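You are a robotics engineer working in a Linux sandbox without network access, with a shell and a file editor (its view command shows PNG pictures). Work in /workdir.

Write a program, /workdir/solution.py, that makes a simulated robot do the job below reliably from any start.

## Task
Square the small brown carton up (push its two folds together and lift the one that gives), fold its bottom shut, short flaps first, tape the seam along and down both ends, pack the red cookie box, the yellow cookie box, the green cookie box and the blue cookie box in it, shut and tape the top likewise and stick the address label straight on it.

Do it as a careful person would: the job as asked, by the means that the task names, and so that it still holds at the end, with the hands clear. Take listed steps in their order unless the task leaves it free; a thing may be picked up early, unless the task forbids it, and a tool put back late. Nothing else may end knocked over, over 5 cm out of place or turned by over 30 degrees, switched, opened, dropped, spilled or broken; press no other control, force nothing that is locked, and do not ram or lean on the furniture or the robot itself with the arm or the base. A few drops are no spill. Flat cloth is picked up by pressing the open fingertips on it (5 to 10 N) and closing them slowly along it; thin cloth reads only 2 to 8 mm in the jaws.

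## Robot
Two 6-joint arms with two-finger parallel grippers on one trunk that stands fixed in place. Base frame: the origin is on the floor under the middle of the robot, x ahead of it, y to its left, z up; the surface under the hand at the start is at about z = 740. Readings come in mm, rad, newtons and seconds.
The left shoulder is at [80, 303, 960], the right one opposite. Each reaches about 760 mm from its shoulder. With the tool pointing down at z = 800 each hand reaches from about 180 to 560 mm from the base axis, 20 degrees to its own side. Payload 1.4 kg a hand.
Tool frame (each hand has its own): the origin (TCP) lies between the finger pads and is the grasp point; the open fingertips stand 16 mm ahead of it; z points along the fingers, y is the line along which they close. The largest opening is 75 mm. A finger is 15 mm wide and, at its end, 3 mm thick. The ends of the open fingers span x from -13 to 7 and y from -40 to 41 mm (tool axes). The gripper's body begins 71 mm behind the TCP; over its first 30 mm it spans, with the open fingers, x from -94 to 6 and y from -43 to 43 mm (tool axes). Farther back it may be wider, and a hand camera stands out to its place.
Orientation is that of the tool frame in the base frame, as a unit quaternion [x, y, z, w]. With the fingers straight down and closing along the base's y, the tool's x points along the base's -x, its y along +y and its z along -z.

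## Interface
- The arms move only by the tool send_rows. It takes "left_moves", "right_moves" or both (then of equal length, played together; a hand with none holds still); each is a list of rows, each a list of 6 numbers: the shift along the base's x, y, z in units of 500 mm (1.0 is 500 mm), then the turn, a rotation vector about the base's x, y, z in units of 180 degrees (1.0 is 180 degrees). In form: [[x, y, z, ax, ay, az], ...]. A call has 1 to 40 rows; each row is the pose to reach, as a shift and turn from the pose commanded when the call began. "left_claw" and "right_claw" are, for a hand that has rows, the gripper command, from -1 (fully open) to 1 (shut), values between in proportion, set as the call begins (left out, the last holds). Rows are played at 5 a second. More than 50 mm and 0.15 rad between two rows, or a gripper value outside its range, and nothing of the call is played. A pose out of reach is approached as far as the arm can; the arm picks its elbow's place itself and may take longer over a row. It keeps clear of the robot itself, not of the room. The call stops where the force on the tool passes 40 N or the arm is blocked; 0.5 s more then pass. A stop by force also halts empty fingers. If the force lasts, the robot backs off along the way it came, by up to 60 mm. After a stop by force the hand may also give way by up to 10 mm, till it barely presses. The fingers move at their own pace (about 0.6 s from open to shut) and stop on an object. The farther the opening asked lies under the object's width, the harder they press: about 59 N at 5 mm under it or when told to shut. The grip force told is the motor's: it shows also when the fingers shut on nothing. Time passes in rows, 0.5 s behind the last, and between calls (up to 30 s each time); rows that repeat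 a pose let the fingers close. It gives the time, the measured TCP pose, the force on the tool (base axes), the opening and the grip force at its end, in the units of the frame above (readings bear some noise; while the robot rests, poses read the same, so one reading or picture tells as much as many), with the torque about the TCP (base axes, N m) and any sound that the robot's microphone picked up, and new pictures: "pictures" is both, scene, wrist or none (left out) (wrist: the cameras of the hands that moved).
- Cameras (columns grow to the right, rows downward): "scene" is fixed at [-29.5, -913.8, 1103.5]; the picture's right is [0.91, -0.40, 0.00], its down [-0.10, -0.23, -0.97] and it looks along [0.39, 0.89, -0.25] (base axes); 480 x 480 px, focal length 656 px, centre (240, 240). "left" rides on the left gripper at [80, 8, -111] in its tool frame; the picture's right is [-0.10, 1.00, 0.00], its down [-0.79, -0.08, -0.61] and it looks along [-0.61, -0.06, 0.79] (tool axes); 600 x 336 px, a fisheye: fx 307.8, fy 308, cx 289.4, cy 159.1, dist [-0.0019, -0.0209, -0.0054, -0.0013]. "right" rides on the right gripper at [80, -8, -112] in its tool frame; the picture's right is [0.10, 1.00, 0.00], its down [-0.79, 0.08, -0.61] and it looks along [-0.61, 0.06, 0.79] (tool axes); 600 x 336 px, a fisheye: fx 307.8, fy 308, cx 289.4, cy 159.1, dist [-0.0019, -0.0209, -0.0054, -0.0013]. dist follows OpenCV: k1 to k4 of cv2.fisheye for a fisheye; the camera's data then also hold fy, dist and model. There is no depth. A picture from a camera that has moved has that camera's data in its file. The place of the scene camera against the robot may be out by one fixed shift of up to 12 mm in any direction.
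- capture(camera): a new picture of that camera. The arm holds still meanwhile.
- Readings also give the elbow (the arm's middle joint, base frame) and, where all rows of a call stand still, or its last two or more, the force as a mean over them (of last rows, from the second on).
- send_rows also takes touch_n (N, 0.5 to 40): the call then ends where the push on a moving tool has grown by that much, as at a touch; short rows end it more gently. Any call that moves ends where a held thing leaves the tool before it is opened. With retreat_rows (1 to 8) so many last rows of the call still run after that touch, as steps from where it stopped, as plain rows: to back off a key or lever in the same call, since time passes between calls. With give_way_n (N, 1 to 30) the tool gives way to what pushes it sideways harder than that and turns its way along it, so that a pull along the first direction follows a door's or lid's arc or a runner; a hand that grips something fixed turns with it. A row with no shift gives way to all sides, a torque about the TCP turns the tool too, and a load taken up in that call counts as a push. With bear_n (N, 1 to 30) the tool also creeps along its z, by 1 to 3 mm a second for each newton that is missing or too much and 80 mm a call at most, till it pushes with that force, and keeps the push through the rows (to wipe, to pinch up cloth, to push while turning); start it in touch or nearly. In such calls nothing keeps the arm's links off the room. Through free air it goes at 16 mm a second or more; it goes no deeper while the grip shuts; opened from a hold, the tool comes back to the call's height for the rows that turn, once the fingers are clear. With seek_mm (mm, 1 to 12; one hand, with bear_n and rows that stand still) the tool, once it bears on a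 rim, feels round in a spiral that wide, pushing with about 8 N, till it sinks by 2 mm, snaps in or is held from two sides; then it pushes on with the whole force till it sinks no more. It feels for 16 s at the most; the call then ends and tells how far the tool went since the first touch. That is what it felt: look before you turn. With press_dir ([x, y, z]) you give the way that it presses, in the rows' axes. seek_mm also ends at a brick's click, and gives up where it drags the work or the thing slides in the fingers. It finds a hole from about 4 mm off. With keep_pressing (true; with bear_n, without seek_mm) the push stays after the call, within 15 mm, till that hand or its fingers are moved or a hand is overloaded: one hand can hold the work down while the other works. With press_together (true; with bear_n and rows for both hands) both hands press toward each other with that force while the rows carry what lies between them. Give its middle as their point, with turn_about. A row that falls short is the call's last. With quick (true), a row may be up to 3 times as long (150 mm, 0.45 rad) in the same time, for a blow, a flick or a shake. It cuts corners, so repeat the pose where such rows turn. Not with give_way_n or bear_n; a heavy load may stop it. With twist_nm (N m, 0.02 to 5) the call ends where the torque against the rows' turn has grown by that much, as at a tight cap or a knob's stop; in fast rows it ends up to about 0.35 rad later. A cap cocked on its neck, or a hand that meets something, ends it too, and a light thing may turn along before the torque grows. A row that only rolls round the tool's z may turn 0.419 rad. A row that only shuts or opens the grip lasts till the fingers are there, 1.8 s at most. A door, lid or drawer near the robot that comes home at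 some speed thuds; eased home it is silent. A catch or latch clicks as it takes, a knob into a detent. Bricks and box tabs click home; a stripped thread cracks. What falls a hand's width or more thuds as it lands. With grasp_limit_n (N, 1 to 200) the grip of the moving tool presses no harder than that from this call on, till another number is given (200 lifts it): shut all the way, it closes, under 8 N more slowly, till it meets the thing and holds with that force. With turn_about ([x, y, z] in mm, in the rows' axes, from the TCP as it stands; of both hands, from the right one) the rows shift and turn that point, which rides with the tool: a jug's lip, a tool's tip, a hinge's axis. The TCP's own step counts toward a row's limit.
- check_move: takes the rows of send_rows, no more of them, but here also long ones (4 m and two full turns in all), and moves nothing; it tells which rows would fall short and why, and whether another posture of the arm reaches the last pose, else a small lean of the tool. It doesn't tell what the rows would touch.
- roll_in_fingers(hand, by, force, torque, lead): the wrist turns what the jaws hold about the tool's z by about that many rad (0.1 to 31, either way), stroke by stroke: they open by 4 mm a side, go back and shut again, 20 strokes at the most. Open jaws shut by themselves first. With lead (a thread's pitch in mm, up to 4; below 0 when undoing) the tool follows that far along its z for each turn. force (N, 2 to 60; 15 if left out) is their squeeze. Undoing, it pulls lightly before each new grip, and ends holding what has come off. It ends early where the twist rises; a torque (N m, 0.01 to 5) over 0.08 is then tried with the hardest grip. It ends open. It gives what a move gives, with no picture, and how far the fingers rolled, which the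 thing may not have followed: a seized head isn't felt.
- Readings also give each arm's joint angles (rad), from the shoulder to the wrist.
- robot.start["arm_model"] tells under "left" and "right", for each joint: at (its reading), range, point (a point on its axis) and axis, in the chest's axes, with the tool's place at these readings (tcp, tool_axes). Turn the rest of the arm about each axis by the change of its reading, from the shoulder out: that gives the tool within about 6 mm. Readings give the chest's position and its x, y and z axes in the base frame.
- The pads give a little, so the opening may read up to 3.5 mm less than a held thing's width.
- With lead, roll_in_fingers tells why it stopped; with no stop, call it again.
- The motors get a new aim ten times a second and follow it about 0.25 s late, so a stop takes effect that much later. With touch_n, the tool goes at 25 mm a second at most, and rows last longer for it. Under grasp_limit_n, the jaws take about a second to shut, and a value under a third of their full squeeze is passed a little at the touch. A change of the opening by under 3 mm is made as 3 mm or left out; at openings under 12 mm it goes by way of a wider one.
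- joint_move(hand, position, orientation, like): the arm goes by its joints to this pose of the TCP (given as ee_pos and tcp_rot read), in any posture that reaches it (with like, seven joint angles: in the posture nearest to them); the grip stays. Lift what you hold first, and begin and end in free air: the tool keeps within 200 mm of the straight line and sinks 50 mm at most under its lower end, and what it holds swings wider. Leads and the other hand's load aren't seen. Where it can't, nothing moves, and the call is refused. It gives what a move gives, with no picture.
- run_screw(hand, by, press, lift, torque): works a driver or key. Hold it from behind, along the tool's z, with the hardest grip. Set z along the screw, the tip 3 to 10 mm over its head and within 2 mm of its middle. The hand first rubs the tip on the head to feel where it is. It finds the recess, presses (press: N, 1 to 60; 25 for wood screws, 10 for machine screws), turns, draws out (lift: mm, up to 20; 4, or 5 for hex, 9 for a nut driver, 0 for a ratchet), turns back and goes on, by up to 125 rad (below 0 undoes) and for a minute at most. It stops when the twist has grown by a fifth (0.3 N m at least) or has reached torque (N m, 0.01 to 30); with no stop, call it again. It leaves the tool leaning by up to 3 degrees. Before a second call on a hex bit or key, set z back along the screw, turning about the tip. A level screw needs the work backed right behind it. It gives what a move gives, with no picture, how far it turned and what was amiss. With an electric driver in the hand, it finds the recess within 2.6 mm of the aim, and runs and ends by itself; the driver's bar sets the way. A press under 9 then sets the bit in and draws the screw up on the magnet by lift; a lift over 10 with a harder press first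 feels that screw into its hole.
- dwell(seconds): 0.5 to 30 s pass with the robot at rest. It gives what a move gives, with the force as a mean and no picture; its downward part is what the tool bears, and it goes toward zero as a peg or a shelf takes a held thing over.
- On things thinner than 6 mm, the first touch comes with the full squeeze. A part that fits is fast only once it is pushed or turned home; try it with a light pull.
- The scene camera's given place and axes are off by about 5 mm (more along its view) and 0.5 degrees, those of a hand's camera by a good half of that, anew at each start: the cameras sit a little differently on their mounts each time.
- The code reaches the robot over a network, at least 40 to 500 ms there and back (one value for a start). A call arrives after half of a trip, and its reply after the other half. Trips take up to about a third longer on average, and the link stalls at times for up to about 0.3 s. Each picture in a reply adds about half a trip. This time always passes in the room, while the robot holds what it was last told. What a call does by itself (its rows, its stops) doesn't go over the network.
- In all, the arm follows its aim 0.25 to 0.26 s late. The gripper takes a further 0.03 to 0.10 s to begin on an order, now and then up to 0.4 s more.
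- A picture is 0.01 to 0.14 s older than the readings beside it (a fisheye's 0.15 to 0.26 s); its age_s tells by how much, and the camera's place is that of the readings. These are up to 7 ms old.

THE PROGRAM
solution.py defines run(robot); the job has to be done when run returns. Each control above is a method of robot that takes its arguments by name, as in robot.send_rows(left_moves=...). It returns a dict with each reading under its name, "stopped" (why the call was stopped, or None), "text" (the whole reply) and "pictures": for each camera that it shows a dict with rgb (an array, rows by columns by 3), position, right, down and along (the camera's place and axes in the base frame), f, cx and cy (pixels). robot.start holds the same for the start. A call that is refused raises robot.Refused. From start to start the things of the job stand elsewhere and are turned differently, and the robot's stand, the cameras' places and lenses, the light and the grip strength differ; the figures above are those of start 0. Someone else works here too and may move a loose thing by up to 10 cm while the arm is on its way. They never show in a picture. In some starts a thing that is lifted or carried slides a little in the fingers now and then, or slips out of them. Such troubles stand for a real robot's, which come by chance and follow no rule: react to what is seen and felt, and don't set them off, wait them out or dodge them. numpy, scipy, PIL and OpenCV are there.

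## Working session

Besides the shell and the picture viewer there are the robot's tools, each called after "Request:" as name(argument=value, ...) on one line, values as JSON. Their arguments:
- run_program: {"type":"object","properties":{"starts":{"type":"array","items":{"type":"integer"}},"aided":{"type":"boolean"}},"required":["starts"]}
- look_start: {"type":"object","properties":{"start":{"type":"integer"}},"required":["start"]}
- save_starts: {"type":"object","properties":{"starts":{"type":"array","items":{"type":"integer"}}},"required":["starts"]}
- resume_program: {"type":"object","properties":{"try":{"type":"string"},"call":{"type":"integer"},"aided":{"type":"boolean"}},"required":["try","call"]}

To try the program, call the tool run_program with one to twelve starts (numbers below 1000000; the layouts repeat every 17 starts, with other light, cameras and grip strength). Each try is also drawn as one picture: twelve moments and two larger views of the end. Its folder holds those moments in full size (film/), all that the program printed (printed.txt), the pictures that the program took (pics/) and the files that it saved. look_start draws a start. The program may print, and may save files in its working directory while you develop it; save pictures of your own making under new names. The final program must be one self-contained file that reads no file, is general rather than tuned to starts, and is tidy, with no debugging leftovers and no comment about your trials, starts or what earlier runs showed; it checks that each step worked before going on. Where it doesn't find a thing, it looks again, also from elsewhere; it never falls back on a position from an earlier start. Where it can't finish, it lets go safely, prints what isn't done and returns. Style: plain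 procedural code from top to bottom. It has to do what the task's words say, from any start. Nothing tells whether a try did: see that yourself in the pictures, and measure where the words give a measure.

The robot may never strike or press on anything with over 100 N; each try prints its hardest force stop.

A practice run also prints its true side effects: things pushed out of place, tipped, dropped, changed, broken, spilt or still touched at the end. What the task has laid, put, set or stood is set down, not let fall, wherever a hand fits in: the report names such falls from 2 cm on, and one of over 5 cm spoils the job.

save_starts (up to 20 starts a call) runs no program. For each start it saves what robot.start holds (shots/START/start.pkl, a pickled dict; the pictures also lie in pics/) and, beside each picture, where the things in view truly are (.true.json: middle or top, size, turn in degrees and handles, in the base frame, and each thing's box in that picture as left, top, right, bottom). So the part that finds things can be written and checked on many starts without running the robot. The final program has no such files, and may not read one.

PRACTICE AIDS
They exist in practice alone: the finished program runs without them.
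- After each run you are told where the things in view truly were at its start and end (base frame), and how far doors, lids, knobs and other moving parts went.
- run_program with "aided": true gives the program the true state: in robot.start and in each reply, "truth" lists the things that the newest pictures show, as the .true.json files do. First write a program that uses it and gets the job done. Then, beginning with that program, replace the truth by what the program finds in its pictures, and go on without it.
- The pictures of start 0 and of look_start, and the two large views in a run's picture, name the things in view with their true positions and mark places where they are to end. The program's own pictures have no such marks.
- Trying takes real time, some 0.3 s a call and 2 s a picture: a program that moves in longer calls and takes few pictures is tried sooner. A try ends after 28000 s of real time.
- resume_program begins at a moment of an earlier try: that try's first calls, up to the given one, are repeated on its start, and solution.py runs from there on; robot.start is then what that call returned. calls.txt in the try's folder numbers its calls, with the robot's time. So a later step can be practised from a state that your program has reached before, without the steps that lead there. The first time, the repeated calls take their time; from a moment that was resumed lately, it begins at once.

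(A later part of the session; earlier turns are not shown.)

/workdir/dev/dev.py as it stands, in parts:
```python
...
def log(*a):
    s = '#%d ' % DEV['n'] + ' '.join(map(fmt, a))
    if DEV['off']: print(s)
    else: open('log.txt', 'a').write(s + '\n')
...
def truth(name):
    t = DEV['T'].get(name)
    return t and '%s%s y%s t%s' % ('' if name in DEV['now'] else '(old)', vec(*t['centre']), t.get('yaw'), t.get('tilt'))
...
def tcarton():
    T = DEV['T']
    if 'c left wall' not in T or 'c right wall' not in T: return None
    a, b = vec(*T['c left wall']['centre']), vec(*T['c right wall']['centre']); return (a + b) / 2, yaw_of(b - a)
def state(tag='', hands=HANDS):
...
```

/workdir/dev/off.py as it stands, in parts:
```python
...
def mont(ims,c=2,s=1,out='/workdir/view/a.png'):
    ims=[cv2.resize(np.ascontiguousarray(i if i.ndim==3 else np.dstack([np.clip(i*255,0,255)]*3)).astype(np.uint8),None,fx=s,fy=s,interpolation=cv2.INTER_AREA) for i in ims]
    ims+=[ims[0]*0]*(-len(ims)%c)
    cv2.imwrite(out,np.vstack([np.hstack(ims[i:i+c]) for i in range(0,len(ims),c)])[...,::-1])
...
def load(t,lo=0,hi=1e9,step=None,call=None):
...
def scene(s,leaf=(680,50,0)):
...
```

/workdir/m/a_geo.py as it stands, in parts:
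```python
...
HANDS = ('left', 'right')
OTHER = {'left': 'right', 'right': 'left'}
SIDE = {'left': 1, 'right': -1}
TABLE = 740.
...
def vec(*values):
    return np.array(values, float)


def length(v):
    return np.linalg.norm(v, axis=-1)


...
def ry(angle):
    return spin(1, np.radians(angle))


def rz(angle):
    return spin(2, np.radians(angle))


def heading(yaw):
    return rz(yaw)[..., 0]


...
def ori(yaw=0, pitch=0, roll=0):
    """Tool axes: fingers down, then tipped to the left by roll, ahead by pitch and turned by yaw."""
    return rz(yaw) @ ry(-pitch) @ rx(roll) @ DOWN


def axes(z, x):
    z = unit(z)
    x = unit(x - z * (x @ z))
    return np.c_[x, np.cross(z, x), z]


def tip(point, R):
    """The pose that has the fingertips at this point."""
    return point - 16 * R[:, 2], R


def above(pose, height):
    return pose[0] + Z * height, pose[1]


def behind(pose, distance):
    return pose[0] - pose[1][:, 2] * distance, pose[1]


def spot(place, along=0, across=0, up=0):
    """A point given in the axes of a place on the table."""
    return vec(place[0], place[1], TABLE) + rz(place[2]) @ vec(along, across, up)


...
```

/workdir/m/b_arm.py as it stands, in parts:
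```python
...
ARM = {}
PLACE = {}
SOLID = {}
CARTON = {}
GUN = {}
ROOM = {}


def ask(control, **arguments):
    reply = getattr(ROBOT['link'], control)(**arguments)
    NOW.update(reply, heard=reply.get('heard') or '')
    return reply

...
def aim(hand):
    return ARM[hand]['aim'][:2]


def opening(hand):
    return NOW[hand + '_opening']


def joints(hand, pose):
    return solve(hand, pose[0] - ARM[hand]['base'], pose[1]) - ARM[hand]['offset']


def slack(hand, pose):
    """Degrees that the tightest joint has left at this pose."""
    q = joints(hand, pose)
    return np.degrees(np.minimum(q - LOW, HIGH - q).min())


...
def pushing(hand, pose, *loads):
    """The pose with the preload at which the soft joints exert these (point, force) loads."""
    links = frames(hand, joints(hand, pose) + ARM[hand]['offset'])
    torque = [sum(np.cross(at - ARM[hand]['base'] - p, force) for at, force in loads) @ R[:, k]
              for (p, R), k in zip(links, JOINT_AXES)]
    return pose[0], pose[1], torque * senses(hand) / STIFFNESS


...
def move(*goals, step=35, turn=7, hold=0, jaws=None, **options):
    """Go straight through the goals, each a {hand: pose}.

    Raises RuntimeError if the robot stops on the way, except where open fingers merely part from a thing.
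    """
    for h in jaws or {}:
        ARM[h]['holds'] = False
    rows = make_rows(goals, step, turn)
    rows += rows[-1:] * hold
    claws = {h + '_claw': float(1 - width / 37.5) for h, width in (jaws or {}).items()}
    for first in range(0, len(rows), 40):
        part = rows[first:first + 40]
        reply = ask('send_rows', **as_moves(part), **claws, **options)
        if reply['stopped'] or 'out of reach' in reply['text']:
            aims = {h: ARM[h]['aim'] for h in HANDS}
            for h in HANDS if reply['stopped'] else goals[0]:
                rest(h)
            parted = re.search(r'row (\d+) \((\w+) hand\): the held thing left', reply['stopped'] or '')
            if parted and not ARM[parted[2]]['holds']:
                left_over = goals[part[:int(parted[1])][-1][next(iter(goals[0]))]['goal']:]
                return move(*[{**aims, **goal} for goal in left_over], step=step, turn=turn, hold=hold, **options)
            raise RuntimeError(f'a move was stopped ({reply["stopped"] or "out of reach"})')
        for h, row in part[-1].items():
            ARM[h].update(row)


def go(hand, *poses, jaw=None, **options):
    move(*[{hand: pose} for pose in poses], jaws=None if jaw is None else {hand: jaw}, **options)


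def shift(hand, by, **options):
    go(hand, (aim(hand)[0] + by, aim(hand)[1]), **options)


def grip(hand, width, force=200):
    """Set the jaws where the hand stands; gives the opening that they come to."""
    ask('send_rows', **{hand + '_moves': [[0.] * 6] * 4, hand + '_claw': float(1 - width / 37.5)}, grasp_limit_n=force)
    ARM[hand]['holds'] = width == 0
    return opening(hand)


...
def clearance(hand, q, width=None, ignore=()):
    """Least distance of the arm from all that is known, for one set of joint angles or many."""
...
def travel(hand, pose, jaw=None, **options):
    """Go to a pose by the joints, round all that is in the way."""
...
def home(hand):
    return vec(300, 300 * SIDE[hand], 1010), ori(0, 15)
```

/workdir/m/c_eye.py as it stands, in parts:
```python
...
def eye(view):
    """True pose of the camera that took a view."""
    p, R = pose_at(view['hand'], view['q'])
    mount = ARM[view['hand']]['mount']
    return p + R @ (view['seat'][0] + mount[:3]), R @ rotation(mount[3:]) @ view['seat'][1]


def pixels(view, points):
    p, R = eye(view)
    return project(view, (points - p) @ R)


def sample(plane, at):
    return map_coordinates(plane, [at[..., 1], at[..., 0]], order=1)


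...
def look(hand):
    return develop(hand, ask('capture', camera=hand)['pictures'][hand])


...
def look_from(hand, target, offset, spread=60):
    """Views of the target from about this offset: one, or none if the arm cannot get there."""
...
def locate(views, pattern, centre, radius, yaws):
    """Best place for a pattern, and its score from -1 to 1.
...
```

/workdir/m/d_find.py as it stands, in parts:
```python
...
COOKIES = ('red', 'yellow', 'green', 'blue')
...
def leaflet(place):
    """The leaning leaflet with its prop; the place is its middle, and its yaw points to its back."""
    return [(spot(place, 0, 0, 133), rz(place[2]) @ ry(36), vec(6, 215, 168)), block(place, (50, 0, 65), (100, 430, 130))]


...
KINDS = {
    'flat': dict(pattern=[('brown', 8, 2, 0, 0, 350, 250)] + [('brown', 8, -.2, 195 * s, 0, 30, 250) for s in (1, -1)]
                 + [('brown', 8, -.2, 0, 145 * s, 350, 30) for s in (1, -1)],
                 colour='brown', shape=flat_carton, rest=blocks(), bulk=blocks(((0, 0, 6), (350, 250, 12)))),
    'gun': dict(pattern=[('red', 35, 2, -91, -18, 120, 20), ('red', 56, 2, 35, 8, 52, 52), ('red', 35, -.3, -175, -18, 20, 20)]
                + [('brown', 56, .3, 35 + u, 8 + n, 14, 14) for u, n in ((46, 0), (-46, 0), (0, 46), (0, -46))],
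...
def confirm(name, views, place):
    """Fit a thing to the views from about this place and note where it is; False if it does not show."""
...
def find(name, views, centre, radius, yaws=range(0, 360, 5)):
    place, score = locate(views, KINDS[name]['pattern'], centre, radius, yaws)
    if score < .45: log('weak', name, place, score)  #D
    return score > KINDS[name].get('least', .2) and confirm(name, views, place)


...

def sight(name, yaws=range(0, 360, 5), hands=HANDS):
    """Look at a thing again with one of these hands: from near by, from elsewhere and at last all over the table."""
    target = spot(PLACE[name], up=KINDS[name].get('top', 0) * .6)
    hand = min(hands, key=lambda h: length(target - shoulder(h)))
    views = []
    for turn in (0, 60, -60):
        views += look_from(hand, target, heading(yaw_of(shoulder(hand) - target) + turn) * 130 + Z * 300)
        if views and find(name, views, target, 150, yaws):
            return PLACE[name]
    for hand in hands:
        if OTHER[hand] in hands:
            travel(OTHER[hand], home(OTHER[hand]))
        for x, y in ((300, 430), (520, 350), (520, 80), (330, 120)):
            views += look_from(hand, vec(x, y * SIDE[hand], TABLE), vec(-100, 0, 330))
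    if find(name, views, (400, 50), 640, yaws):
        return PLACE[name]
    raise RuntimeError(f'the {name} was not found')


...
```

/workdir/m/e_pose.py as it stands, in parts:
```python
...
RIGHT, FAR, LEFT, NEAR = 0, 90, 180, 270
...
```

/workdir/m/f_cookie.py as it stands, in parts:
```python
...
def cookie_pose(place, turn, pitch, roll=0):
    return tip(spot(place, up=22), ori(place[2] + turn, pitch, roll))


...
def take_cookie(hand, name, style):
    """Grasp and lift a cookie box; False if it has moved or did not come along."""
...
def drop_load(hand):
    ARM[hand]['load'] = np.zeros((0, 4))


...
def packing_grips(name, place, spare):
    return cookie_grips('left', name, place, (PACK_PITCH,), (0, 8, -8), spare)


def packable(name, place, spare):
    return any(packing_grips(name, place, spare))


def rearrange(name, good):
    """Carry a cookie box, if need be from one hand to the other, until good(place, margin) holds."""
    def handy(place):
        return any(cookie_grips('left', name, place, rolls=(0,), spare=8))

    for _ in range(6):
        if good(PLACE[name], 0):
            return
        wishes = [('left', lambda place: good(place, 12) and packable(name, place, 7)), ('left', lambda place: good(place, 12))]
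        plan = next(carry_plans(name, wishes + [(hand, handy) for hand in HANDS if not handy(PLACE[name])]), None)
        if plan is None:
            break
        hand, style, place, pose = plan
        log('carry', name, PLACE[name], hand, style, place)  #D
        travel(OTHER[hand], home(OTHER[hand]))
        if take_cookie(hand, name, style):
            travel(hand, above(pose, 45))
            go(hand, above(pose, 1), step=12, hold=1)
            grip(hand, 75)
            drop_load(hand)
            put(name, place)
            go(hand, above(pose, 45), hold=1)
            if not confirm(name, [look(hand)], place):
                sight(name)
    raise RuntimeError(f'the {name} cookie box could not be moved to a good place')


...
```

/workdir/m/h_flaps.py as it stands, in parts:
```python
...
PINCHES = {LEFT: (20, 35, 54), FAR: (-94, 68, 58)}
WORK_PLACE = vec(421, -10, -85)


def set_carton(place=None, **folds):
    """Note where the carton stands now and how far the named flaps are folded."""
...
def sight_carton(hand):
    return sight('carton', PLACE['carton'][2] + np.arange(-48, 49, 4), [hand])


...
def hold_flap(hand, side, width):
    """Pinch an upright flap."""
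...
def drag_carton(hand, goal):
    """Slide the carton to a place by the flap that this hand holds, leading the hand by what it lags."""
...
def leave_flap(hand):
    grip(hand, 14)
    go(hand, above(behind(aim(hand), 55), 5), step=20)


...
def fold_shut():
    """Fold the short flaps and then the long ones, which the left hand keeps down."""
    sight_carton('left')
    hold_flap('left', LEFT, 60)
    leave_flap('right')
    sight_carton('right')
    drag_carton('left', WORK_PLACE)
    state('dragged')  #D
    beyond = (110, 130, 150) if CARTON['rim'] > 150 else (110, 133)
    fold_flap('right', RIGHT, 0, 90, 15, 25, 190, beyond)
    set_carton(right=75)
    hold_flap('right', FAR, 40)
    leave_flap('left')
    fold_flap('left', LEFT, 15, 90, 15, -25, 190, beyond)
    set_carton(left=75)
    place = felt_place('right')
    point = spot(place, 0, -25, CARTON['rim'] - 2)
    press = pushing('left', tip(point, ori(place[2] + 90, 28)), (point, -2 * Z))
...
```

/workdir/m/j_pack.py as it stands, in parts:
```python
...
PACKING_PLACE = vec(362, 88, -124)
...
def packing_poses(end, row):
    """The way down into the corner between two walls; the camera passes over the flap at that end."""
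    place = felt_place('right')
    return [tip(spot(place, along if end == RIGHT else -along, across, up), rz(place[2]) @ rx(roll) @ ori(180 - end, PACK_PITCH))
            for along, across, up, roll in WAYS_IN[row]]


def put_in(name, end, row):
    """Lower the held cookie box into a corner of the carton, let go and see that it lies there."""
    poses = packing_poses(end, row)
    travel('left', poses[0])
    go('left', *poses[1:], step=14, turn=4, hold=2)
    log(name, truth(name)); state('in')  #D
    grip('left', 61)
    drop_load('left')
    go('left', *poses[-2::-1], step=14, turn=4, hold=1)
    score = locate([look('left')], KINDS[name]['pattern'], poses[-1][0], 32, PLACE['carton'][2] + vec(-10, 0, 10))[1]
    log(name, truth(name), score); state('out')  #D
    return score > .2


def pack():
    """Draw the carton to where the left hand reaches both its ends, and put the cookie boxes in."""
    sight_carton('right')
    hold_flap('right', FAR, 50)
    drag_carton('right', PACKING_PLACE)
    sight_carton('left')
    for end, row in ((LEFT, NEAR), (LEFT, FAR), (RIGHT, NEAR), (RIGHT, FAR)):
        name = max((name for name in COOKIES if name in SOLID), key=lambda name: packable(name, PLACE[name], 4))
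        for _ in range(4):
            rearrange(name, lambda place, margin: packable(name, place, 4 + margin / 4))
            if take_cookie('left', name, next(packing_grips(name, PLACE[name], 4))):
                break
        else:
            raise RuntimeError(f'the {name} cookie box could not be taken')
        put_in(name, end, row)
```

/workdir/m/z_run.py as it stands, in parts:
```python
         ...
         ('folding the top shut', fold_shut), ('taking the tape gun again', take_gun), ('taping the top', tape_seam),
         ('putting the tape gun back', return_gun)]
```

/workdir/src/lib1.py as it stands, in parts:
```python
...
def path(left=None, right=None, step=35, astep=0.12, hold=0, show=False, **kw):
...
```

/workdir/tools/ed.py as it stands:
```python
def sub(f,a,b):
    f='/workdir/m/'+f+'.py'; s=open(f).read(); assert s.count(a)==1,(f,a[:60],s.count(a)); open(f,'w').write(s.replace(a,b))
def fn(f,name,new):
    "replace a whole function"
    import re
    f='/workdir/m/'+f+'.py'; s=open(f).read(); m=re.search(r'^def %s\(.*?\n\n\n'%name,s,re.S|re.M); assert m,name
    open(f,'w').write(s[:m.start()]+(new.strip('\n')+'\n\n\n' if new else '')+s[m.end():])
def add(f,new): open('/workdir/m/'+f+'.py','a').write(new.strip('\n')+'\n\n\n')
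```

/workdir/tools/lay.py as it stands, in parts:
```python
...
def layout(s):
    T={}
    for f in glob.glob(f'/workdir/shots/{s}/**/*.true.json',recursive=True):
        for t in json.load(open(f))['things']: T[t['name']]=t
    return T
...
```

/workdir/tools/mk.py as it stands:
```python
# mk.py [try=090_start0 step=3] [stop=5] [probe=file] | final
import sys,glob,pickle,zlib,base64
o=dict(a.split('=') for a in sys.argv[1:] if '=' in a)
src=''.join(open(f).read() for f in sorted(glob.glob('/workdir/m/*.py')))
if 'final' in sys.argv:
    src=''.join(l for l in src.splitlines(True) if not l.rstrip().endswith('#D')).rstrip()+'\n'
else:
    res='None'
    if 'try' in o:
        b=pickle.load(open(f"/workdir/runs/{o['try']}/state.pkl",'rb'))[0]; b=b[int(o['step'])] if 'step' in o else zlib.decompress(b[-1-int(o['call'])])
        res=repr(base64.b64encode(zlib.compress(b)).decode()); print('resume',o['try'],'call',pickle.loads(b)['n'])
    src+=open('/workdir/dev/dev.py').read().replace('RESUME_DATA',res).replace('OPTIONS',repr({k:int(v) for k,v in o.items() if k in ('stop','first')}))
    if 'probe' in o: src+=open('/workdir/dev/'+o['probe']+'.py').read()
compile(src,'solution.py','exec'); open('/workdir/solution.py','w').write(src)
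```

```bash
cd /workdir && cat > /tmp/e.py <<'E'
exec(open('tools/ed.py').read())
sub('h_flaps',"WORK_PLACE = vec(421, -10, -85)\n","")
sub('h_flaps',"""    drag_carton('left', WORK_PLACE)
    state('dragged')  #D
    beyond = (110, 130, 150) if CARTON['rim'] > 150 else (110, 133)
""","""    goal, beyond = ((412, -18, -90), (110, 130, 150)) if CARTON['rim'] > 150 else ((415, -15, -86), (110, 133))
    drag_carton('left', vec(*goal))
    state('dragged')  #D
""")
E
python3 /tmp/e.py; python3 tools/mk.py try=108_start0 step=4; cat > /tmp/a.py <<'E'
exec(open('/workdir/dev/off.py').read())
sys.path.insert(0,'/workdir/tools'); from lay import layout
for s in range(17):
    T=layout(s); t=T.get('address label'); g=T.get('red tape gun'); c=T.get('small brown carton')
    print(s,t and (t['centre'],t['yaw']+90),g and (g['centre'][:2],g['yaw']),c and (c['centre'][:2],c['yaw']))
print(t)
V=load('107_start0',0,400)
L=PLACE['leaflet']; c,R,h=leaflet(L)[0]
g=np.stack(np.meshgrid(np.arange(215,-215,-.4),np.arange(168,-168,-.4)),-1)
P=c+g[...,:1]*R[:,1]+g[...,1:]*R[:,2]
tgt=c-R[:,2]*110+R[:,1]*100
best=[]
for v in V:
    at=pixels(v,tgt[None])
    if sample(v['open'],at)[0]>.9: best.append((length(eye(v)[0]-tgt),v['n'],v))
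best.sort(key=lambda b:b[0]); print([(round(b[0]),b[1]) for b in best[:6]])
mont([cv2.remap(b[2]['rgb'],pixels(b[2],P[480:,:560]).astype(np.float32),None,cv2.INTER_CUBIC) for b in best[:4]],2,1)
E
tools/o
```

```text
resume 108_start0 call 113
0 ([371.0, -434.0, 815.0], 0.0) None ([350.0, 84.0], -99.0)
1 ([493.0, -393.0, 815.0], 0.0) ([418.0, -269.0], 10.0) ([412.0, 87.0], -90.0)
2 ([701.0, 141.0, 815.0], 48.0) ([501.0, 62.0], 53.0) None
3 ([442.0, -398.0, 815.0], 4.0) None ([326.0, 75.0], -86.0)
4 ([447.0, -472.0, 815.0], -1.0) ([425.0, -311.0], 6.0) ([456.0, 30.0], -101.0)
5 ([606.0, -375.0, 815.0], -10.0) ([371.0, -275.0], 11.0) ([377.0, 119.0], -64.0)
6 ([523.0, -371.0, 815.0], 3.0) ([401.0, -223.0], 18.0) ([434.0, 146.0], -87.0)
7 ([501.0, -419.0, 815.0], 12.0) ([357.0, -254.0], 12.0) ([285.0, 96.0], -95.0)
8 ([549.0, -397.0, 815.0], -9.0) ([464.0, -268.0], -1.0) None
9 ([517.0, -407.0, 815.0], 3.0) ([422.0, -230.0], 8.0) ([252.0, 149.0], -69.0)
10 ([465.0, -407.0, 815.0], -7.0) ([339.0, -252.0], 4.0) ([260.0, 84.0], -86.0)
11 ([426.0, -418.0, 815.0], -14.0) ([476.0, -254.0], 0.0) ([397.0, 79.0], -77.0)
12 ([574.0, -381.0, 815.0], 3.0) ([539.0, -241.0], 15.0) None
13 ([369.0, -458.0, 815.0], -3.0) ([298.0, -331.0], 7.0) ([306.0, 25.0], -93.0)
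14 ([485.0, -397.0, 815.0], 14.0) None ([303.0, 102.0], -80.0)
15 ([573.0, -374.0, 815.0], 5.0) ([486.0, -257.0], 15.0) None
16 ([550.0, -449.0, 815.0], -4.0) None None
{'name': 'address label', 'centre': [550.0, -449.0, 815.0], 'size': [76.0, 114.0, 0.0], 'yaw': -94.0, 'tilt': 0, 'foot_top_z': [814.0, 816.0], 'box': [6, 207, 18, 240]}
[(335, 320), (368, 346), (368, 295), (386, 348), (405, 341), (410, 290)]
```

View /workdir/view/a.png

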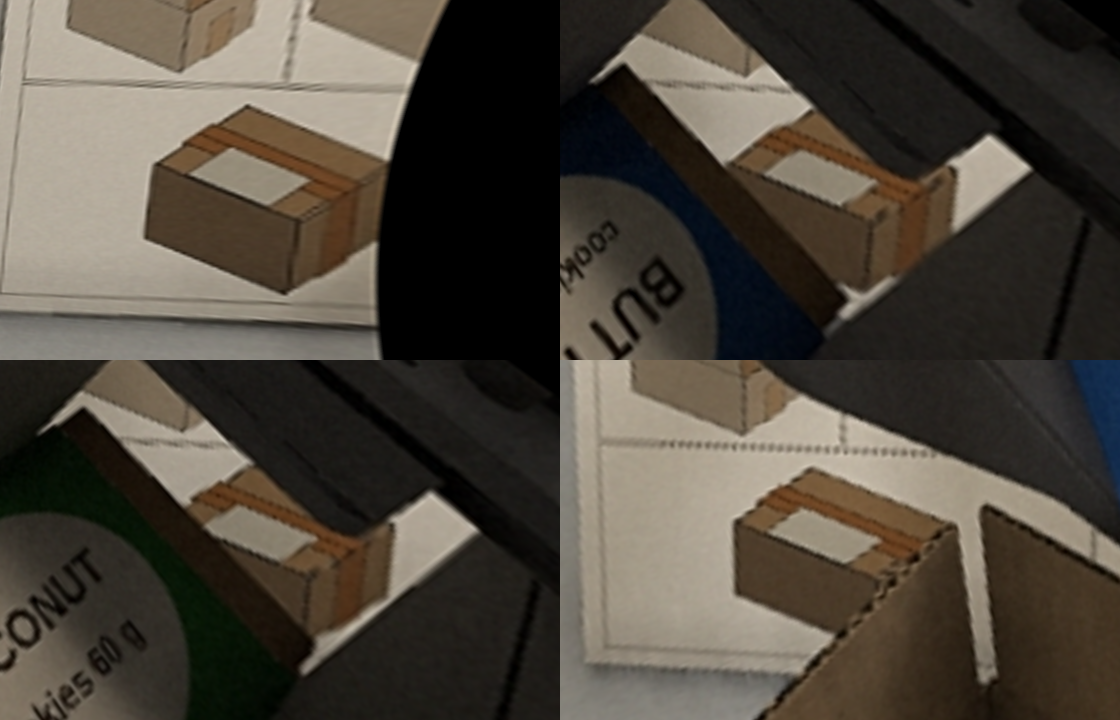

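Request:
resume_program(try="108_start0", call=113, aided=true)

```text
start 0: the program ran to its end; ended at 643 s after 178 calls; force stops 0; side effects: post carton front top is still touched; picture: runs/110_start0/film.png
truly, at the start (base frame, mm): small brown carton middle [350.0, 84.0, 741.0], turned -99.0 degrees; red cookie box middle [305.0, 311.0, 759.0], turned -77.0 degrees; small brown carton inside top [306.0, 91.0, 818.0], turned -99.0 degrees; yellow cookie box middle [413.0, 425.0, 759.0], turned -144.0 degrees; green cookie box middle [437.0, 292.0, 759.0], turned -54.0 degrees; blue cookie box middle [534.0, 454.0, 759.0], turned 179.0 degrees; address label middle [371.0, -434.0, 815.0], turned -90.0 degrees; small brown carton back bottom flap middle [239.0, -50.0, 750.0], turned to 0.0 degrees (shut 90.0, open 0.0); small brown carton back wall middle [326.0, -64.0, 750.0], turned to 178.0 degrees (shut 90.0, open 0.0); small brown carton right wall middle [322.0, -89.0, 744.0], turned to 2.0 degrees (shut 90.0, open 0.0); small brown carton front bottom flap middle [263.0, 98.0, 741.0], turned to 0.0 degrees (shut 90.0, open 0.0); small brown carton left bottom flap middle [271.0, 122.0, 748.0], turned to 0.0 degrees (shut 90.0, open 0.0); small brown carton left wall middle [354.0, 108.0, 748.0], turned to 2.0 degrees (shut 90.0, open 0.0); small brown carton back top flap middle [413.0, -78.0, 750.0], turned to 0.0 degrees (shut 90.0, open 0.0); small brown carton right top flap middle [405.0, -103.0, 744.0], turned to -0.0 degrees (shut 90.0, open 0.0); small brown carton front top flap middle [437.0, 70.0, 741.0], turned to 0.0 degrees (shut 90.0, open 0.0)
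truly, at the end (base frame, mm): small brown carton middle [246.0, -310.0, 855.0], turned 179.0 degrees; yellow cookie box middle [254.0, -285.0, 793.0], turned 0.0 degrees; blue cookie box middle [498.0, 258.0, 759.0], turned -107.0 degrees; address label middle [371.0, -434.0, 815.0], turned -90.0 degrees; small brown carton right top flap middle [248.0, -224.0, 984.0], turned to 0.7 degrees (shut 90.0, open 0.0); small brown carton front top flap middle [317.0, -304.0, 906.0], turned to -5.7 degrees (shut 90.0, open 0.0); small brown carton right wall middle [179.0, -233.0, 936.0], turned to 87.4 degrees (shut 90.0, open 0.0); small brown carton back top flap middle [301.0, -148.0, 901.0], turned to -0.1 degrees (shut 90.0, open 0.0); small brown carton right bottom flap middle [163.0, -237.0, 878.0], turned to 89.7 degrees (shut 90.0, open 0.0); small brown carton front bottom flap middle [202.0, -277.0, 824.0], turned to 90.0 degrees (shut 90.0, open 0.0); small brown carton left top flap middle [365.0, -225.0, 819.0], turned to 0.2 degrees (shut 90.0, open 0.0); small brown carton back wall middle [229.0, -158.0, 851.0], turned to 92.5 degrees (shut 90.0, open 0.0); small brown carton back bottom flap middle [192.0, -201.0, 824.0], turned to 90.0 degrees (shut 90.0, open 0.0); small brown carton left wall middle [296.0, -234.0, 770.0], turned to 87.4 degrees (shut 90.0, open 0.0); carton leaflet middle [651.0, 85.0, 873.0], turned -93.0 degrees; label feeder middle [397.0, -434.0, 777.0], turned -90.0 degrees
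truly, parts that move: small brown carton back bottom flap turns from 90 (shut) to 0 (open) degrees: 0 at the start, -0.6 to 90.3 on the way, 90 at the end; small brown carton back wall turns from 90 (shut) to 0 (open) degrees: 178 at the start, 87.6 to 178 on the way, 92.5 at the end; small brown carton right wall turns from 90 (shut) to 0 (open) degrees: 2 at the start, 2 to 92.4 on the way, 87.4 at the end; small brown carton front bottom flap turns from 90 (shut) to 0 (open) degrees: 0 at the start, 0 to 90.3 on the way, 90 at the end; small brown carton left bottom flap turns from 90 (shut) to 0 (open) degrees: 0 at the start, -0.3 to 152.1 on the way, 89.7 at the end; small brown carton left wall turns from 90 (shut) to 0 (open) degrees: 2 at the start, 2 to 92.4 on the way, 87.4 at the end; small brown carton back top flap turns from 90 (shut) to 0 (open) degrees: 0 at the start, -0.1 to 2.9 on the way, -0.1 at the end; small brown carton right top flap turns from 90 (shut) to 0 (open) degrees: -0 at the start, -0.2 to 11 on the way, 0.7 at the end
FAIL 9 # 291 a move was stopped (stopped in row 9 (left hand): the held thing left the tool; the commanded pose i
```

```bash
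cd /workdir && tools/s 110_start0 | cut -c1-190; W=190 tools/l 110_start0 232 292
```

```text
#113 =4; #115 weak carton [392. -7. -86.] 0.30; #122 weak carton [393.7 -22.2 -90.1] 0.27; #175 =5; #191 =6; #218 =7; #222 =8; #224 weak carton [418.6 -13.5 -92.2] 0.43; #235 =9; #244 weak c

#232 down l d[2 -1 1] F[0 9 1] w0 r d[-3 2 -3] F[-1 -8 1] w0 mid [426 0 794] y-92 t90 th87 Bb90 Fb90 Lb90 Rb90
#235 == 9 packing the cookie boxes t 510 cpu 8
#237 carton [424.4 3.2 -91.6 1. ] 0.89 miss [-0.6 2.7 0.1]
#240 holds l d[1 0 0] F[1 0 -1] w0 r d[2 3 16] F[0 -1 5] w2 t88 th87 Ft4
#241 [-3.9 1.4 0.3] l d[1 0 0] F[0 0 0] w0 r d[3 -2 1] F[2 0 -1] w2 t87 th87 Ft4
#244 weak carton [365.9 78.6 -124.3] 0.36
#244 carton [367.1 80.3 -129.3 4.4] 0.63 miss [-0.4 29.8 10.3]
#246 red [302.2 314.8 102.8] 0.76 miss [-2.8 3.8 -0.2]
#249 took red (0, -8, 0) 51.8 [303. 311. 810.] y-77.0 t0
#251 red [387. 133. 770.] y50.0 t0
#251 in l d[-2 -2 -2] F[-1 -1 1] w52 r d[3 0 4] F[0 1 0] w2 t90 th87
#254 red [386. 133. 766.] y51.0 t1 0.63
#254 out l d[0 0 0] F[1 0 0] w61 r d[3 0 4] F[0 0 1] w2 mid [366 82 792] y-125 t90 th87
#256 yellow [412.4 428.5 36.5] 0.59 miss [-0.6 3.5 0.5]
#259 took yellow (0, -8, 0) 51.5 [415. 427. 808.] y-143.0 t0
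#261 yellow [432. 94. 786.] y51.0 t17
#261 in l d[-3 1 3] F[-2 0 3] w50 r d[4 -1 4] F[0 1 0] w2 t90 th87
#264 yellow [436. 92. 766.] y54.0 t0 0.38
#264 out l d[1 0 -3] F[0 0 -2] w61 r d[5 -2 3] F[0 0 1] w2 mid [372 80 792] y-126 t90 th87
#266 green [338.5 489.5 20.5] 0.68 miss [-0.5 2.5 0.5]
#269 took green (0, -8, 0) 51.8 [341. 488. 809.] y20.0 t0
#271 green [324. 54. 775.] y49.0 t0
#271 in l d[-1 1 2] F[0 0 2] w52 r d[5 -2 3] F[0 -1 0] w2 mid [372 80 792] y-126 t90 th87
#274 green [324. 54. 766.] y49.0 t1 0.57
#274 out l d[0 1 -1] F[0 0 0] w61 r d[5 -2 3] F[0 0 0] w2 mid [370 80 792] y-126 t90 th87
#274 carry blue [533. 453.2 2.2] left (0, 18, 0) [410.9 432.3 78.9]
#277 blue [536.1 456.9 -0.7] 0.79 miss [2.1 2.9 0.3]
#280 took blue (0, 18, 0) 51.6 [534. 454. 806.] y179.0 t0
#285 blue [408.1 433.6 78.9] 0.79 miss [-0.9 4.6 -0.1]
#287 blue [406.5 434.1 79.3] 0.79 miss [-2.5 5.1 0.3]
#290 took blue (0, -8, 0) 51.2 [408. 430. 807.] y-100.0 t0
#291 ! stopped in row 9 (left hand): the held thing left the tool; the commanded pose is now the measured one
#291 FAIL a move was stopped (stopped in row 9 (left hand): the held thing left the tool; the commanded pose is now the measured one) ['pack', 'put_in', 'travel', 'go', 'move']
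```

```bash
cd /workdir
cat > /tmp/a.py <<'E'
exec(open('/workdir/dev/off.py').read())
def lp(point,yaw,slope,ob,s):
    R=rz(yaw)@ry(slope); z=R@heading(ob); return tip(point,axes(z,s*np.cross(R[:,2],z)))
opts=[(ob,s) for s in (1,-1) for ob in (-20,-10,0,10,20)]
print(opts)
for st in range(17):
    scene(st); L=PLACE['label']; del SOLID['flat']; o=[]
    for ob,s in opts:
        P=lp(spot(L,-42,0,75),L[2],40,ob,s); ps=[P,behind(P,30),above(behind(P,50),30),above(P,90)]
        o.append('%d/%d'%(min(slack('right',p) for p in ps),clearance('right',np.array([joints('right',p) for p in ps]),44,('label',)).min()))
    print(st,L,*o)
CARTON.update(rim=103,folds=[90]*4); scene(0); del SOLID['flat']; CARTON.update(rim=103,folds=[90]*4); set_carton(vec(415,-15,-86)); C=PLACE['carton']
for n in (33,-33):
    o=[]
    for ob,s in opts:
        ps=[lp(spot(C,-57+97*np.cos(np.radians(th))+back,n,106+97*np.sin(np.radians(th))+up),C[2]+180,b,ob,s) for th,b,up,back in ((51,40,25,0),(51,40,0,0),(4,30,0,0),(4,30,8,40))]
        o.append('%d/%d'%(min(slack('right',p) for p in ps),clearance('right',np.array([joints('right',p) for p in ps]),16,('carton',)).min()))
    print(n,*o)
E
tools/o; cat runs/072_start0/printed.txt | tail -8 | cut -c1-200; cat runs/073_start0/printed.txt | tail -13 | cut -c1-200
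```

```text
[(-20, 1), (-10, 1), (0, 1), (10, 1), (20, 1), (-20, -1), (-10, -1), (0, -1), (10, -1), (20, -1)]
0 [ 371. -434.    0.] -1/10 6/16 16/18 27/-8 35/-47 -6/8 -5/10 -4/18 -22/16 -42/-6
1 [ 493. -393.    0.] 17/52 20/55 26/55 34/55 40/12 20/0 17/11 17/25 11/39 0/34
2 [701. 141.  48.] -14/-10 -14/-15 -14/-18 -14/-16 -14/-15 -14/-7 -14/-8 -14/-10 -14/-24 -14/-21
3 [ 442. -398.    4.] 7/54 13/55 21/55 31/26 36/-15 7/14 5/25 8/36 -2/45 -17/18
4 [ 447. -472.   -1.] 15/54 22/45 31/12 42/-34 35/-76 11/20 12/32 3/17 -8/-13 -23/-41
5 [ 606. -375.  -10.] 20/25 25/33 30/41 33/49 36/51 41/3 37/11 34/18 30/23 25/29
6 [ 523. -371.    3.] 23/54 26/55 31/55 39/55 41/28 26/2 23/14 20/26 12/39 3/48
7 [ 501. -419.   12.] 24/54 32/55 42/21 41/-21 35/-58 13/30 7/41 -1/30 -12/2 -27/-20
8 [ 549. -397.   -9.] 25/43 30/53 32/55 37/55 43/50 38/0 34/11 30/21 25/30 19/38
9 [ 517. -407.    3.] 23/54 28/55 35/55 44/29 39/-12 23/20 20/31 14/45 6/39 -4/12
10 [ 465. -407.   -7.] 12/54 13/55 18/55 25/55 34/21 19/0 14/11 12/23 13/35 6/40
11 [ 426. -418.  -14.] 5/54 5/55 8/50 15/44 23/33 15/16 9/28 5/40 5/53 8/51
12 [ 574. -381.    3.] 34/54 37/55 43/55 49/55 43/22 27/14 24/25 19/36 13/47 6/38
13 [ 369. -458.   -3.] 0/6 8/14 18/15 29/-22 35/-62 -5/0 -4/11 -4/18 -22/6 -41/-22
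14 [ 485. -397.   14.] 20/54 28/55 37/36 41/-5 35/-42 12/1 7/17 -2/34 -14/20 -29/-2
15 [ 573. -374.    5.] 34/52 37/55 43/55 50/55 42/22 26/0 23/11 18/24 12/38 3/40
16 [ 550. -449.   -4.] 32/54 36/55 42/55 50/15 42/-28 26/19 23/30 18/42 12/18 4/-10
33 35/68 30/69 28/69 5/62 -22/16 -21/65 -36/67 -55/69 -61/69 -60/62
-33 35/63 30/70 28/69 25/65 1/62 -18/68 -34/69 -53/70 -59/70 -59/68
#166  {'centre': [371.0, -434.0, 815.0], 'size': [76.0, 114.0, 0.0], 'yaw': -90.0, 'tilt': 0, 'foot_top_z': [814.0, 816.0]} [-0.2 -0.8  0.9]
#167 right claw 0.2 59.7
#167  {'centre': [376.0, -435.0, 826.0], 'size': [76.0, 114.0, 0.0], 'yaw': -90.0, 'tilt': 0, 'foot_top_z': [815.0, 837.0]} [-6.6 -0.5  7.7]
#168  {'centre': [373.0, -434.0, 832.0], 'size': [76.0, 114.0, 0.0], 'yaw': -91.0, 'tilt': 14, 'foot_top_z': [815.0, 849.0]} [-0.1 -0.7 -1.3]
#169  {'centre': [359.0, -433.0, 856.0], 'size': [76.0, 114.0, 0.0], 'yaw': -91.0, 'tilt': 48, 'foot_top_z': [815.0, 898.0]} [-0.2  1.4 -0.8]
#170  {'centre': [357.0, -434.0, 945.0], 'size': [76.0, 114.0, 0.0], 'yaw': -91.0, 'tilt': 51, 'foot_top_z': [902.0, 988.0]} [ 1.2  0.2 -0.5]
calls 170
target [352.2 -98.5 918. ]
36.248241216418265
#172  {'centre': [375.0, -93.0, 986.0], 'size': [76.0, 114.0, 0.0], 'yaw': -64.0, 'tilt': 50, 'foot_top_z': [944.0, 1029.0]} [ 1.8 -0.7  0.3]
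#174  {'centre': [373.0, -93.0, 959.0], 'size': [76.0, 114.0, 0.0], 'yaw': -65.0, 'tilt': 50, 'foot_top_z': [917.0, 1002.0]} [0.6 0.  0.5]
#175  {'centre': [365.0, -93.0, 954.0], 'size': [76.0, 114.0, 0.0], 'yaw': -64.0, 'tilt': 42, 'foot_top_z': [917.0, 991.0]} [1.1 1.5 0.9]
#176  {'centre': [361.0, -96.0, 943.0], 'size': [76.0, 114.0, 0.0], 'yaw': -64.0, 'tilt': 27, 'foot_top_z': [917.0, 970.0]} [1.3 0.9 0.4]
#177  {'centre': [357.0, -98.0, 931.0], 'size': [76.0, 114.0, 0.0], 'yaw': -64.0, 'tilt': 8, 'foot_top_z': [917.0, 945.0]} [-0.2  0.9  2. ]
#178  {'centre': [359.0, -98.0, 926.0], 'size': [76.0, 114.0, 0.0], 'yaw': -64.0, 'tilt': 1, 'foot_top_z': [917.0, 936.0]} [-1.   0.9  2.2]
#180  {'centre': [357.0, -98.0, 924.0], 'size': [76.0, 114.0, 0.0], 'yaw': -64.0, 'tilt': 7, 'foot_top_z': [917.0, 932.0]} [ 0.1 -0.1 -1.3]
#181  {'centre': [357.0, -99.0, 923.0], 'size': [76.0, 114.0, 0.0], 'yaw': -64.0, 'tilt': 5, 'foot_top_z': [917.0, 930.0]} [0.7 1.8 0.1]
#182  {'centre': [356.0, -99.0, 917.0], 'size': [76.0, 114.0, 0.0], 'yaw': -64.0, 'tilt': 1, 'foot_top_z': [917.0, 918.0]} [1.  1.5 0. ]
#183  {'centre': [356.0, -99.0, 917.0], 'size': [76.0, 114.0, 0.0], 'yaw': -64.0, 'tilt': 1, 'foot_top_z': [917.0, 918.0]} [ 1.4  0.2 -0.6]
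calls 185
```

```bash
cd /workdir && cat > m/k_label.py <<'E'
# ---------------------------------------------------------------- the label

def label_pose(hand, point, yaw, slope):
    """Pose that pinches the label's free end at this point; the label runs on toward the yaw and slopes down."""
    R = rz(yaw) @ ry(slope)
    return tip(point, axes(R[:, 0], -SIDE[hand] * R[:, 1]))


def peel_label():
    """Pinch the label's free end and peel it off the feeder; gives the hand that did."""
    def pose(hand):
        return label_pose(hand, spot(PLACE['label'], -42, 0, 75), PLACE['label'][2], 40)

    for _ in range(4):
        place = sight('label', PLACE['label'][2] + np.arange(-60, 61, 4))
        hand = max(HANDS, key=lambda hand: slack(hand, pose(hand)))
        travel(OTHER[hand], home(OTHER[hand]))
        travel(hand, above(behind(pose(hand), 40), 30), jaw=44, hold=1)
        if confirm('label', [look(hand)], place):
            go(hand, behind(pose(hand), 30), pose(hand), step=15, hold=2)
            grip(hand, 0)
            go(hand, above(pose(hand), 75), step=8)
            go(hand, above(pose(hand), 130))
            ARM[hand]['load'] = np.array([(x, -12 * SIDE[hand], z, 25) for x in (-20, 20) for z in (55, 95)])
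            log('peeled', truth('label'))  #D
            return hand
    raise RuntimeError('the label could not be taken')


def lay_label(hand):
    """Touch the hanging end of the label down on the carton, lower the rest and draw the fingers out."""
    def pose(rise, slope, up=0, back=0):
        place, arm = PLACE['carton'], 97 * heading(rise)
        point = spot(place, SIDE[hand] * (57 - arm[0] - back), -31, CARTON['rim'] + 3 + arm[1] + up)
        return label_pose(hand, point, place[2] + 90 - 90 * SIDE[hand], slope)

    sight_carton(OTHER[hand])
    travel(OTHER[hand], home(OTHER[hand]))
    travel(hand, pose(51, 40, 25), hold=1)
    look(hand)  #D
    look_from(OTHER[hand], spot(PLACE['carton'], 0, -20, CARTON['rim'] + 30), vec(-20, -130 * SIDE[hand], 250))
    log('hangs', truth('label'), tcarton())  #D
    go(hand, *[pose(*point) for point in ((51, 40), (40, 38), (25, 35), (12, 32), (4, 30))], step=6, hold=2)
    go(hand, pose(4, 30, 7, -4), jaw=16, hold=2)
    go(hand, pose(4, 30, 7, 36), step=4)
    drop_load(hand)
    go(hand, pose(4, 30, 60, 50))
    log('laid', truth('label'), tcarton())  #D


def press_label(hand):
    """Press the label down spot by spot."""
    place = PLACE['carton']
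    poses = []
    for along in range(-48, 49, 24):
        point = spot(place, along * -SIDE[hand], -31, CARTON['rim'] + 4)
        pose = tip(point, ori(place[2] + 90 - 90 * SIDE[hand], 20))
        poses += [above(pose, 20), pose] + [pushing(hand, pose, (point, -6 * Z))] * 3 + [above(pose, 20)] * 2
    travel(hand, poses[0], jaw=44)
    go(hand, *poses, step=12)
    travel(hand, home(hand))
    look(OTHER[hand])  #D
    log('pressed', truth('label'), tcarton())  #D


def stick_label():
    hand = peel_label()
    lay_label(hand)
    press_label(hand)


E
cat > /tmp/e.py <<'E'
exec(open('tools/ed.py').read())
sub('z_run',"('putting the tape gun back', return_gun)]","('putting the tape gun back', return_gun), ('sticking the label on', stick_label)]")
sub('b_arm',"""            raise RuntimeError(f'a move was stopped""","""            if parted:
                raise Slipped(f'a thing slipped from the {parted[2]} hand')
            raise RuntimeError(f'a move was stopped""")
sub('b_arm',"""ROOM = {}

""","""ROOM = {}


class Slipped(RuntimeError):
    \"\"\"A held thing has left the fingers.\"\"\"

""")
fn('f_cookie','take_cookie','''def take_cookie(hand, name, style, goal):
    """Grasp a cookie box and carry it to a pose; False if it has moved, did not come along or slipped out."""
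    travel(hand, above(cookie_pose(PLACE[name], *style), 45), jaw=75, hold=1)
    if confirm(name, [look(hand)], PLACE[name]):
        pose = cookie_pose(PLACE[name], *style)
        go(hand, above(pose, 30), pose, step=15, hold=1)
        del SOLID[name]
        with suppress(Slipped):
            if 46 < grip(hand, 0, 15) < 58:
                go(hand, above(pose, 50), step=20)
                log('took', name, style, opening(hand), truth(name))  #D
                ARM[hand]['load'] = np.array([(*(vec(u, n, -2) @ ori(0, style[1]) + 16 * Z), 22) for u in (-26, 0, 26) for n in (-11, 11)])
                travel(hand, goal)
                if opening(hand) > 46:
                    return True
        grip(hand, 75)
        drop_load(hand)
        shift(hand, Z * max(0, TABLE + 100 - aim(hand)[0][2]))
        PLACE[name] = vec(*aim(hand)[0][:2], 0)
    sight(name)
    return False
''')
sub('f_cookie',"""        travel(OTHER[hand], home(OTHER[hand]))
        if take_cookie(hand, name, style):
            travel(hand, above(pose, 45))
            go(hand, above(pose, 1), step=12, hold=1)
""","""        if ARM[hand]['holds']:
            leave_flap(hand)
        make_way(OTHER[hand])
        if take_cookie(hand, name, style, above(pose, 45)):
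            with suppress(Slipped):
                go(hand, above(pose, 1), step=12, hold=1)
""")
add('b_arm','''def make_way(hand):
    if not ARM[hand]['holds']:
        travel(hand, home(hand))
''')
sub('d_find',"""def sight(name, yaws=range(0, 360, 5), hands=HANDS):
    \"\"\"Look at a thing again with one of these hands: from near by, from elsewhere and at last all over the table.\"\"\"
""","""def sight(name, yaws=range(0, 360, 5), hands=HANDS):
    \"\"\"Look at a thing again with a free hand: from near by, from elsewhere and at last all over the table.\"\"\"
    hands = [hand for hand in hands if not ARM[hand]['holds']]
""")
sub('i_tape',"""    for _ in range(6):
        place = sight('gun')""","""    for _ in range(6):
        place = sight('gun', hands=['right'])""")
fn('j_pack','put_in','''def put_in(name, end, row):
    """Take a cookie box, lower it into a corner of the carton and let go; False if it got lost on the way."""
    if not take_cookie('left', name, next(packing_grips(name, PLACE[name], 4)), packing_poses(end, row)[0]):
        return False
    poses = packing_poses(end, row)
    with suppress(Slipped):
        go('left', *poses[1:], step=14, turn=4, hold=2)
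    log(name, truth(name)); state('in')  #D
    grip('left', 61)
    drop_load('left')
    go('left', *[pose for pose in poses[:0:-1] if pose[0][2] > aim('left')[0][2]], poses[0], step=14, turn=4, hold=1)
    score = locate([look('left')], KINDS[name]['pattern'], poses[-1][0], 32, PLACE['carton'][2] + vec(-10, 0, 10))[1]
    log(name, truth(name), score); state('out')  #D
    return True
''')
fn('j_pack','pack','''def pack():
    """Draw the carton to where the left hand reaches both its ends, and put the cookie boxes in."""
    corners = [(LEFT, NEAR), (LEFT, FAR), (RIGHT, NEAR), (RIGHT, FAR)]
    for _ in range(20):
        name = max((name for name in COOKIES if name in SOLID), key=lambda name: packable(name, PLACE[name], 4))
        if not ARM['right']['holds']:
            make_way('left')
            sight_carton('right')
            hold_flap('right', FAR, 50)
            drag_carton('right', PACKING_PLACE)
            sight_carton('left')
        elif not packable(name, PLACE[name], 4):
            rearrange(name, lambda place, margin: packable(name, place, 4 + margin / 4))
        elif put_in(name, *corners[0]):
            del corners[0]
            if not corners:
                return
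    raise RuntimeError(f'the {name} cookie box could not be packed')
''')
sub('k_label',"        travel(OTHER[hand], home(OTHER[hand]))\n        travel(hand, above","        make_way(OTHER[hand])\n        travel(hand, above")
sub('k_label',"    travel(OTHER[hand], home(OTHER[hand]))\n","    make_way(OTHER[hand])\n")
sub('d_find',"    if score < .45: log","    if score < .45 - .25 * (name == 'carton'): log")
E
python3 /tmp/e.py; head -16 m/a_geo.py; sed -i 's/^import re$/import re\nfrom contextlib import suppress/' m/a_geo.py; cat tools/s; python3 tools/mk.py try=110_start0 step=9
```

```text
"""Erects, tapes, fills, shuts and labels a small carton with two arms.

Lengths are in mm, forces in N, joint angles in rad and all other angles in degrees.
A pose is (position, axes), a place is (x, y, yaw) and a box is (centre, axes, half size).
"""
import re

import cv2
import numpy as np
from scipy.ndimage import map_coordinates
from scipy.optimize import least_squares
from scipy.spatial.transform import Rotation

HANDS = ('left', 'right')
OTHER = {'left': 'right', 'right': 'left'}
SIDE = {'left': 1, 'right': -1}
#!/bin/bash
# s TRY: steps, oddities and failures
grep -E '==|FAIL|!|weak|lag|Error|NO WAY|REACH|low slack (left|right) -' /workdir/runs/$1/log.txt | grep -v 'heard: \(rip\|snap\)' | sed -E 's/== ([0-9]+) .*/=\1/' | cut -c1-${W:-130} | tr '\n' ';' | sed 's/; *#/; #/g' | cut -c1-${N:-1800}; echo
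resume 110_start0 call 235
```

Request:
resume_program(try="110_start0", call=235, aided=true)

```text
start 0: the program ran to its end; ended at 673 s after 70 calls; force stops 0; side effects: post carton left top is still touched; picture: runs/111_start0/film.png
truly, at the start (base frame, mm): small brown carton middle [350.0, 84.0, 741.0], turned -99.0 degrees; red cookie box middle [305.0, 311.0, 759.0], turned -77.0 degrees; small brown carton inside top [306.0, 91.0, 818.0], turned -99.0 degrees; yellow cookie box middle [413.0, 425.0, 759.0], turned -144.0 degrees; green cookie box middle [437.0, 292.0, 759.0], turned -54.0 degrees; blue cookie box middle [534.0, 454.0, 759.0], turned 179.0 degrees; address label middle [371.0, -434.0, 815.0], turned -90.0 degrees; small brown carton back bottom flap middle [239.0, -50.0, 750.0], turned to 0.0 degrees (shut 90.0, open 0.0); small brown carton back wall middle [326.0, -64.0, 750.0], turned to 178.0 degrees (shut 90.0, open 0.0); small brown carton right wall middle [322.0, -89.0, 744.0], turned to 2.0 degrees (shut 90.0, open 0.0); small brown carton front bottom flap middle [263.0, 98.0, 741.0], turned to 0.0 degrees (shut 90.0, open 0.0); small brown carton left bottom flap middle [271.0, 122.0, 748.0], turned to 0.0 degrees (shut 90.0, open 0.0); small brown carton left wall middle [354.0, 108.0, 748.0], turned to 2.0 degrees (shut 90.0, open 0.0); small brown carton back top flap middle [413.0, -78.0, 750.0], turned to 0.0 degrees (shut 90.0, open 0.0); small brown carton right top flap middle [405.0, -103.0, 744.0], turned to -0.0 degrees (shut 90.0, open 0.0); small brown carton front top flap middle [437.0, 70.0, 741.0], turned to 0.0 degrees (shut 90.0, open 0.0)
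truly, at the end (base frame, mm): small brown carton middle [473.0, -1.0, 791.0], turned -99.0 degrees; red cookie box middle [386.0, 64.0, 766.0], turned 76.0 degrees; small brown carton inside top [398.0, 11.0, 747.0], turned -99.0 degrees; yellow cookie box middle [450.0, 51.0, 765.0], turned 83.0 degrees; green cookie box middle [359.0, -39.0, 766.0], turned 80.0 degrees; blue cookie box middle [429.0, -52.0, 765.0], turned -102.0 degrees; address label middle [371.0, -434.0, 815.0], turned -90.0 degrees; small brown carton left top flap middle [414.0, 107.0, 876.0], turned to 0.7 degrees (shut 90.0, open 0.0); small brown carton left wall middle [413.0, 108.0, 792.0], turned to 87.4 degrees (shut 90.0, open 0.0); small brown carton back top flap middle [322.0, 16.0, 880.0], turned to 0.2 degrees (shut 90.0, open 0.0); small brown carton front top flap middle [474.0, -2.0, 879.0], turned to 0.3 degrees (shut 90.0, open 0.0); small brown carton left bottom flap middle [409.0, 70.0, 745.0], turned to 89.7 degrees (shut 90.0, open 0.0); small brown carton back wall middle [321.0, 16.0, 792.0], turned to 92.6 degrees (shut 90.0, open 0.0); small brown carton back bottom flap middle [358.0, 10.0, 742.0], turned to 89.9 degrees (shut 90.0, open 0.0); small brown carton front bottom flap middle [436.0, 5.0, 742.0], turned to 89.9 degrees (shut 90.0, open 0.0); small brown carton right top flap middle [382.0, -93.0, 876.0], turned to -0.3 degrees (shut 90.0, open 0.0)
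truly, parts that move: small brown carton back bottom flap turns from 90 (shut) to 0 (open) degrees: 0 at the start, -0.6 to 90.3 on the way, 89.9 at the end; small brown carton back wall turns from 90 (shut) to 0 (open) degrees: 178 at the start, 87.6 to 178 on the way, 92.6 at the end; small brown carton right wall turns from 90 (shut) to 0 (open) degrees: 2 at the start, 2 to 92.4 on the way, 87.4 at the end; small brown carton front bottom flap turns from 90 (shut) to 0 (open) degrees: 0 at the start, 0 to 90.3 on the way, 89.9 at the end; small brown carton left bottom flap turns from 90 (shut) to 0 (open) degrees: 0 at the start, -0.3 to 152.1 on the way, 89.7 at the end; small brown carton left wall turns from 90 (shut) to 0 (open) degrees: 2 at the start, 2 to 92.4 on the way, 87.4 at the end; small brown carton back top flap turns from 90 (shut) to 0 (open) degrees: 0 at the start, 0 to 2.9 on the way, 0.2 at the end; small brown carton right top flap turns from 90 (shut) to 0 (open) degrees: -0 at the start, -0.3 to 9.5 on the way, -0.3 at the end
FAIL 10 # 305 a move was stopped (out of reach)
```

```bash
cd /workdir && tools/s 111_start0; W=190 tools/l 111_start0 286 306; tail -3 runs/111_start0/calls.txt | cut -c1-600
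```

```text
#235 =9; #295 =10; #305 !  left hand out of reach, approached as far as the arm can: row 9 (row 9: the arm would meet the other arm; short by 7.0 mm ; #305 FAIL a move was stopped (out of reach) ['fold_shut', 'drag_carton', 'go', 'move'];

#287 blue [407.7 431.1 79.3] 0.76 miss [-2.3 4.1 0.3]
#290 took blue (0, -8, 0) 51.8 [409. 427. 808.] y-101.0 t0
#292 blue [368. 14. 784.] y-128.0 t16
#292 in l d[-1 4 3] F[-2 2 3] w52 r d[3 -2 1] F[0 -1 -1] w2 mid [369 80 792] y-125 t90 th87
#295 blue [373. 11. 766.] y-129.0 t0 0.39
#295 out l d[-1 1 -2] F[0 0 -1] w61 r d[4 -4 0] F[0 -2 0] w2 mid [372 78 792] y-126 t90 th87
#295 == 10 folding the top shut t 652 cpu 4
#297 carton [371.8 78.3 -125.9 1.5] 0.93 miss [0.3 -0.7 0.1]
#300 holds l d[-1 0 -2] F[0 0 -1] w2 r d[4 -3 0] F[-1 -1 0] w2 mid [372 79 792] y-126 t90 th87
#304 carton [371.4 80.6 -127.3 3.8] 0.90 miss [0.4 1.1 -1. ]
#305 !  left hand out of reach, approached as far as the arm can: row 9 (row 9: the arm would meet the other arm; short by 7.0 mm and 0.052 rad)
#305 FAIL a move was stopped (out of reach) ['fold_shut', 'drag_carton', 'go', 'move']
303 670.4 s send_rows
304 670.4 s capture
305 673.1 s send_rows
```

```bash
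cd /workdir && cat > /tmp/e.py <<'E'
exec(open('tools/ed.py').read())
sub('h_flaps',"""    sight_carton('right')
    goal,""","""    sight_carton('right')
    make_way('right')
    goal,""")
E
python3 /tmp/e.py; python3 tools/mk.py try=111_start0 step=10
```

```text
resume 111_start0 call 295
```

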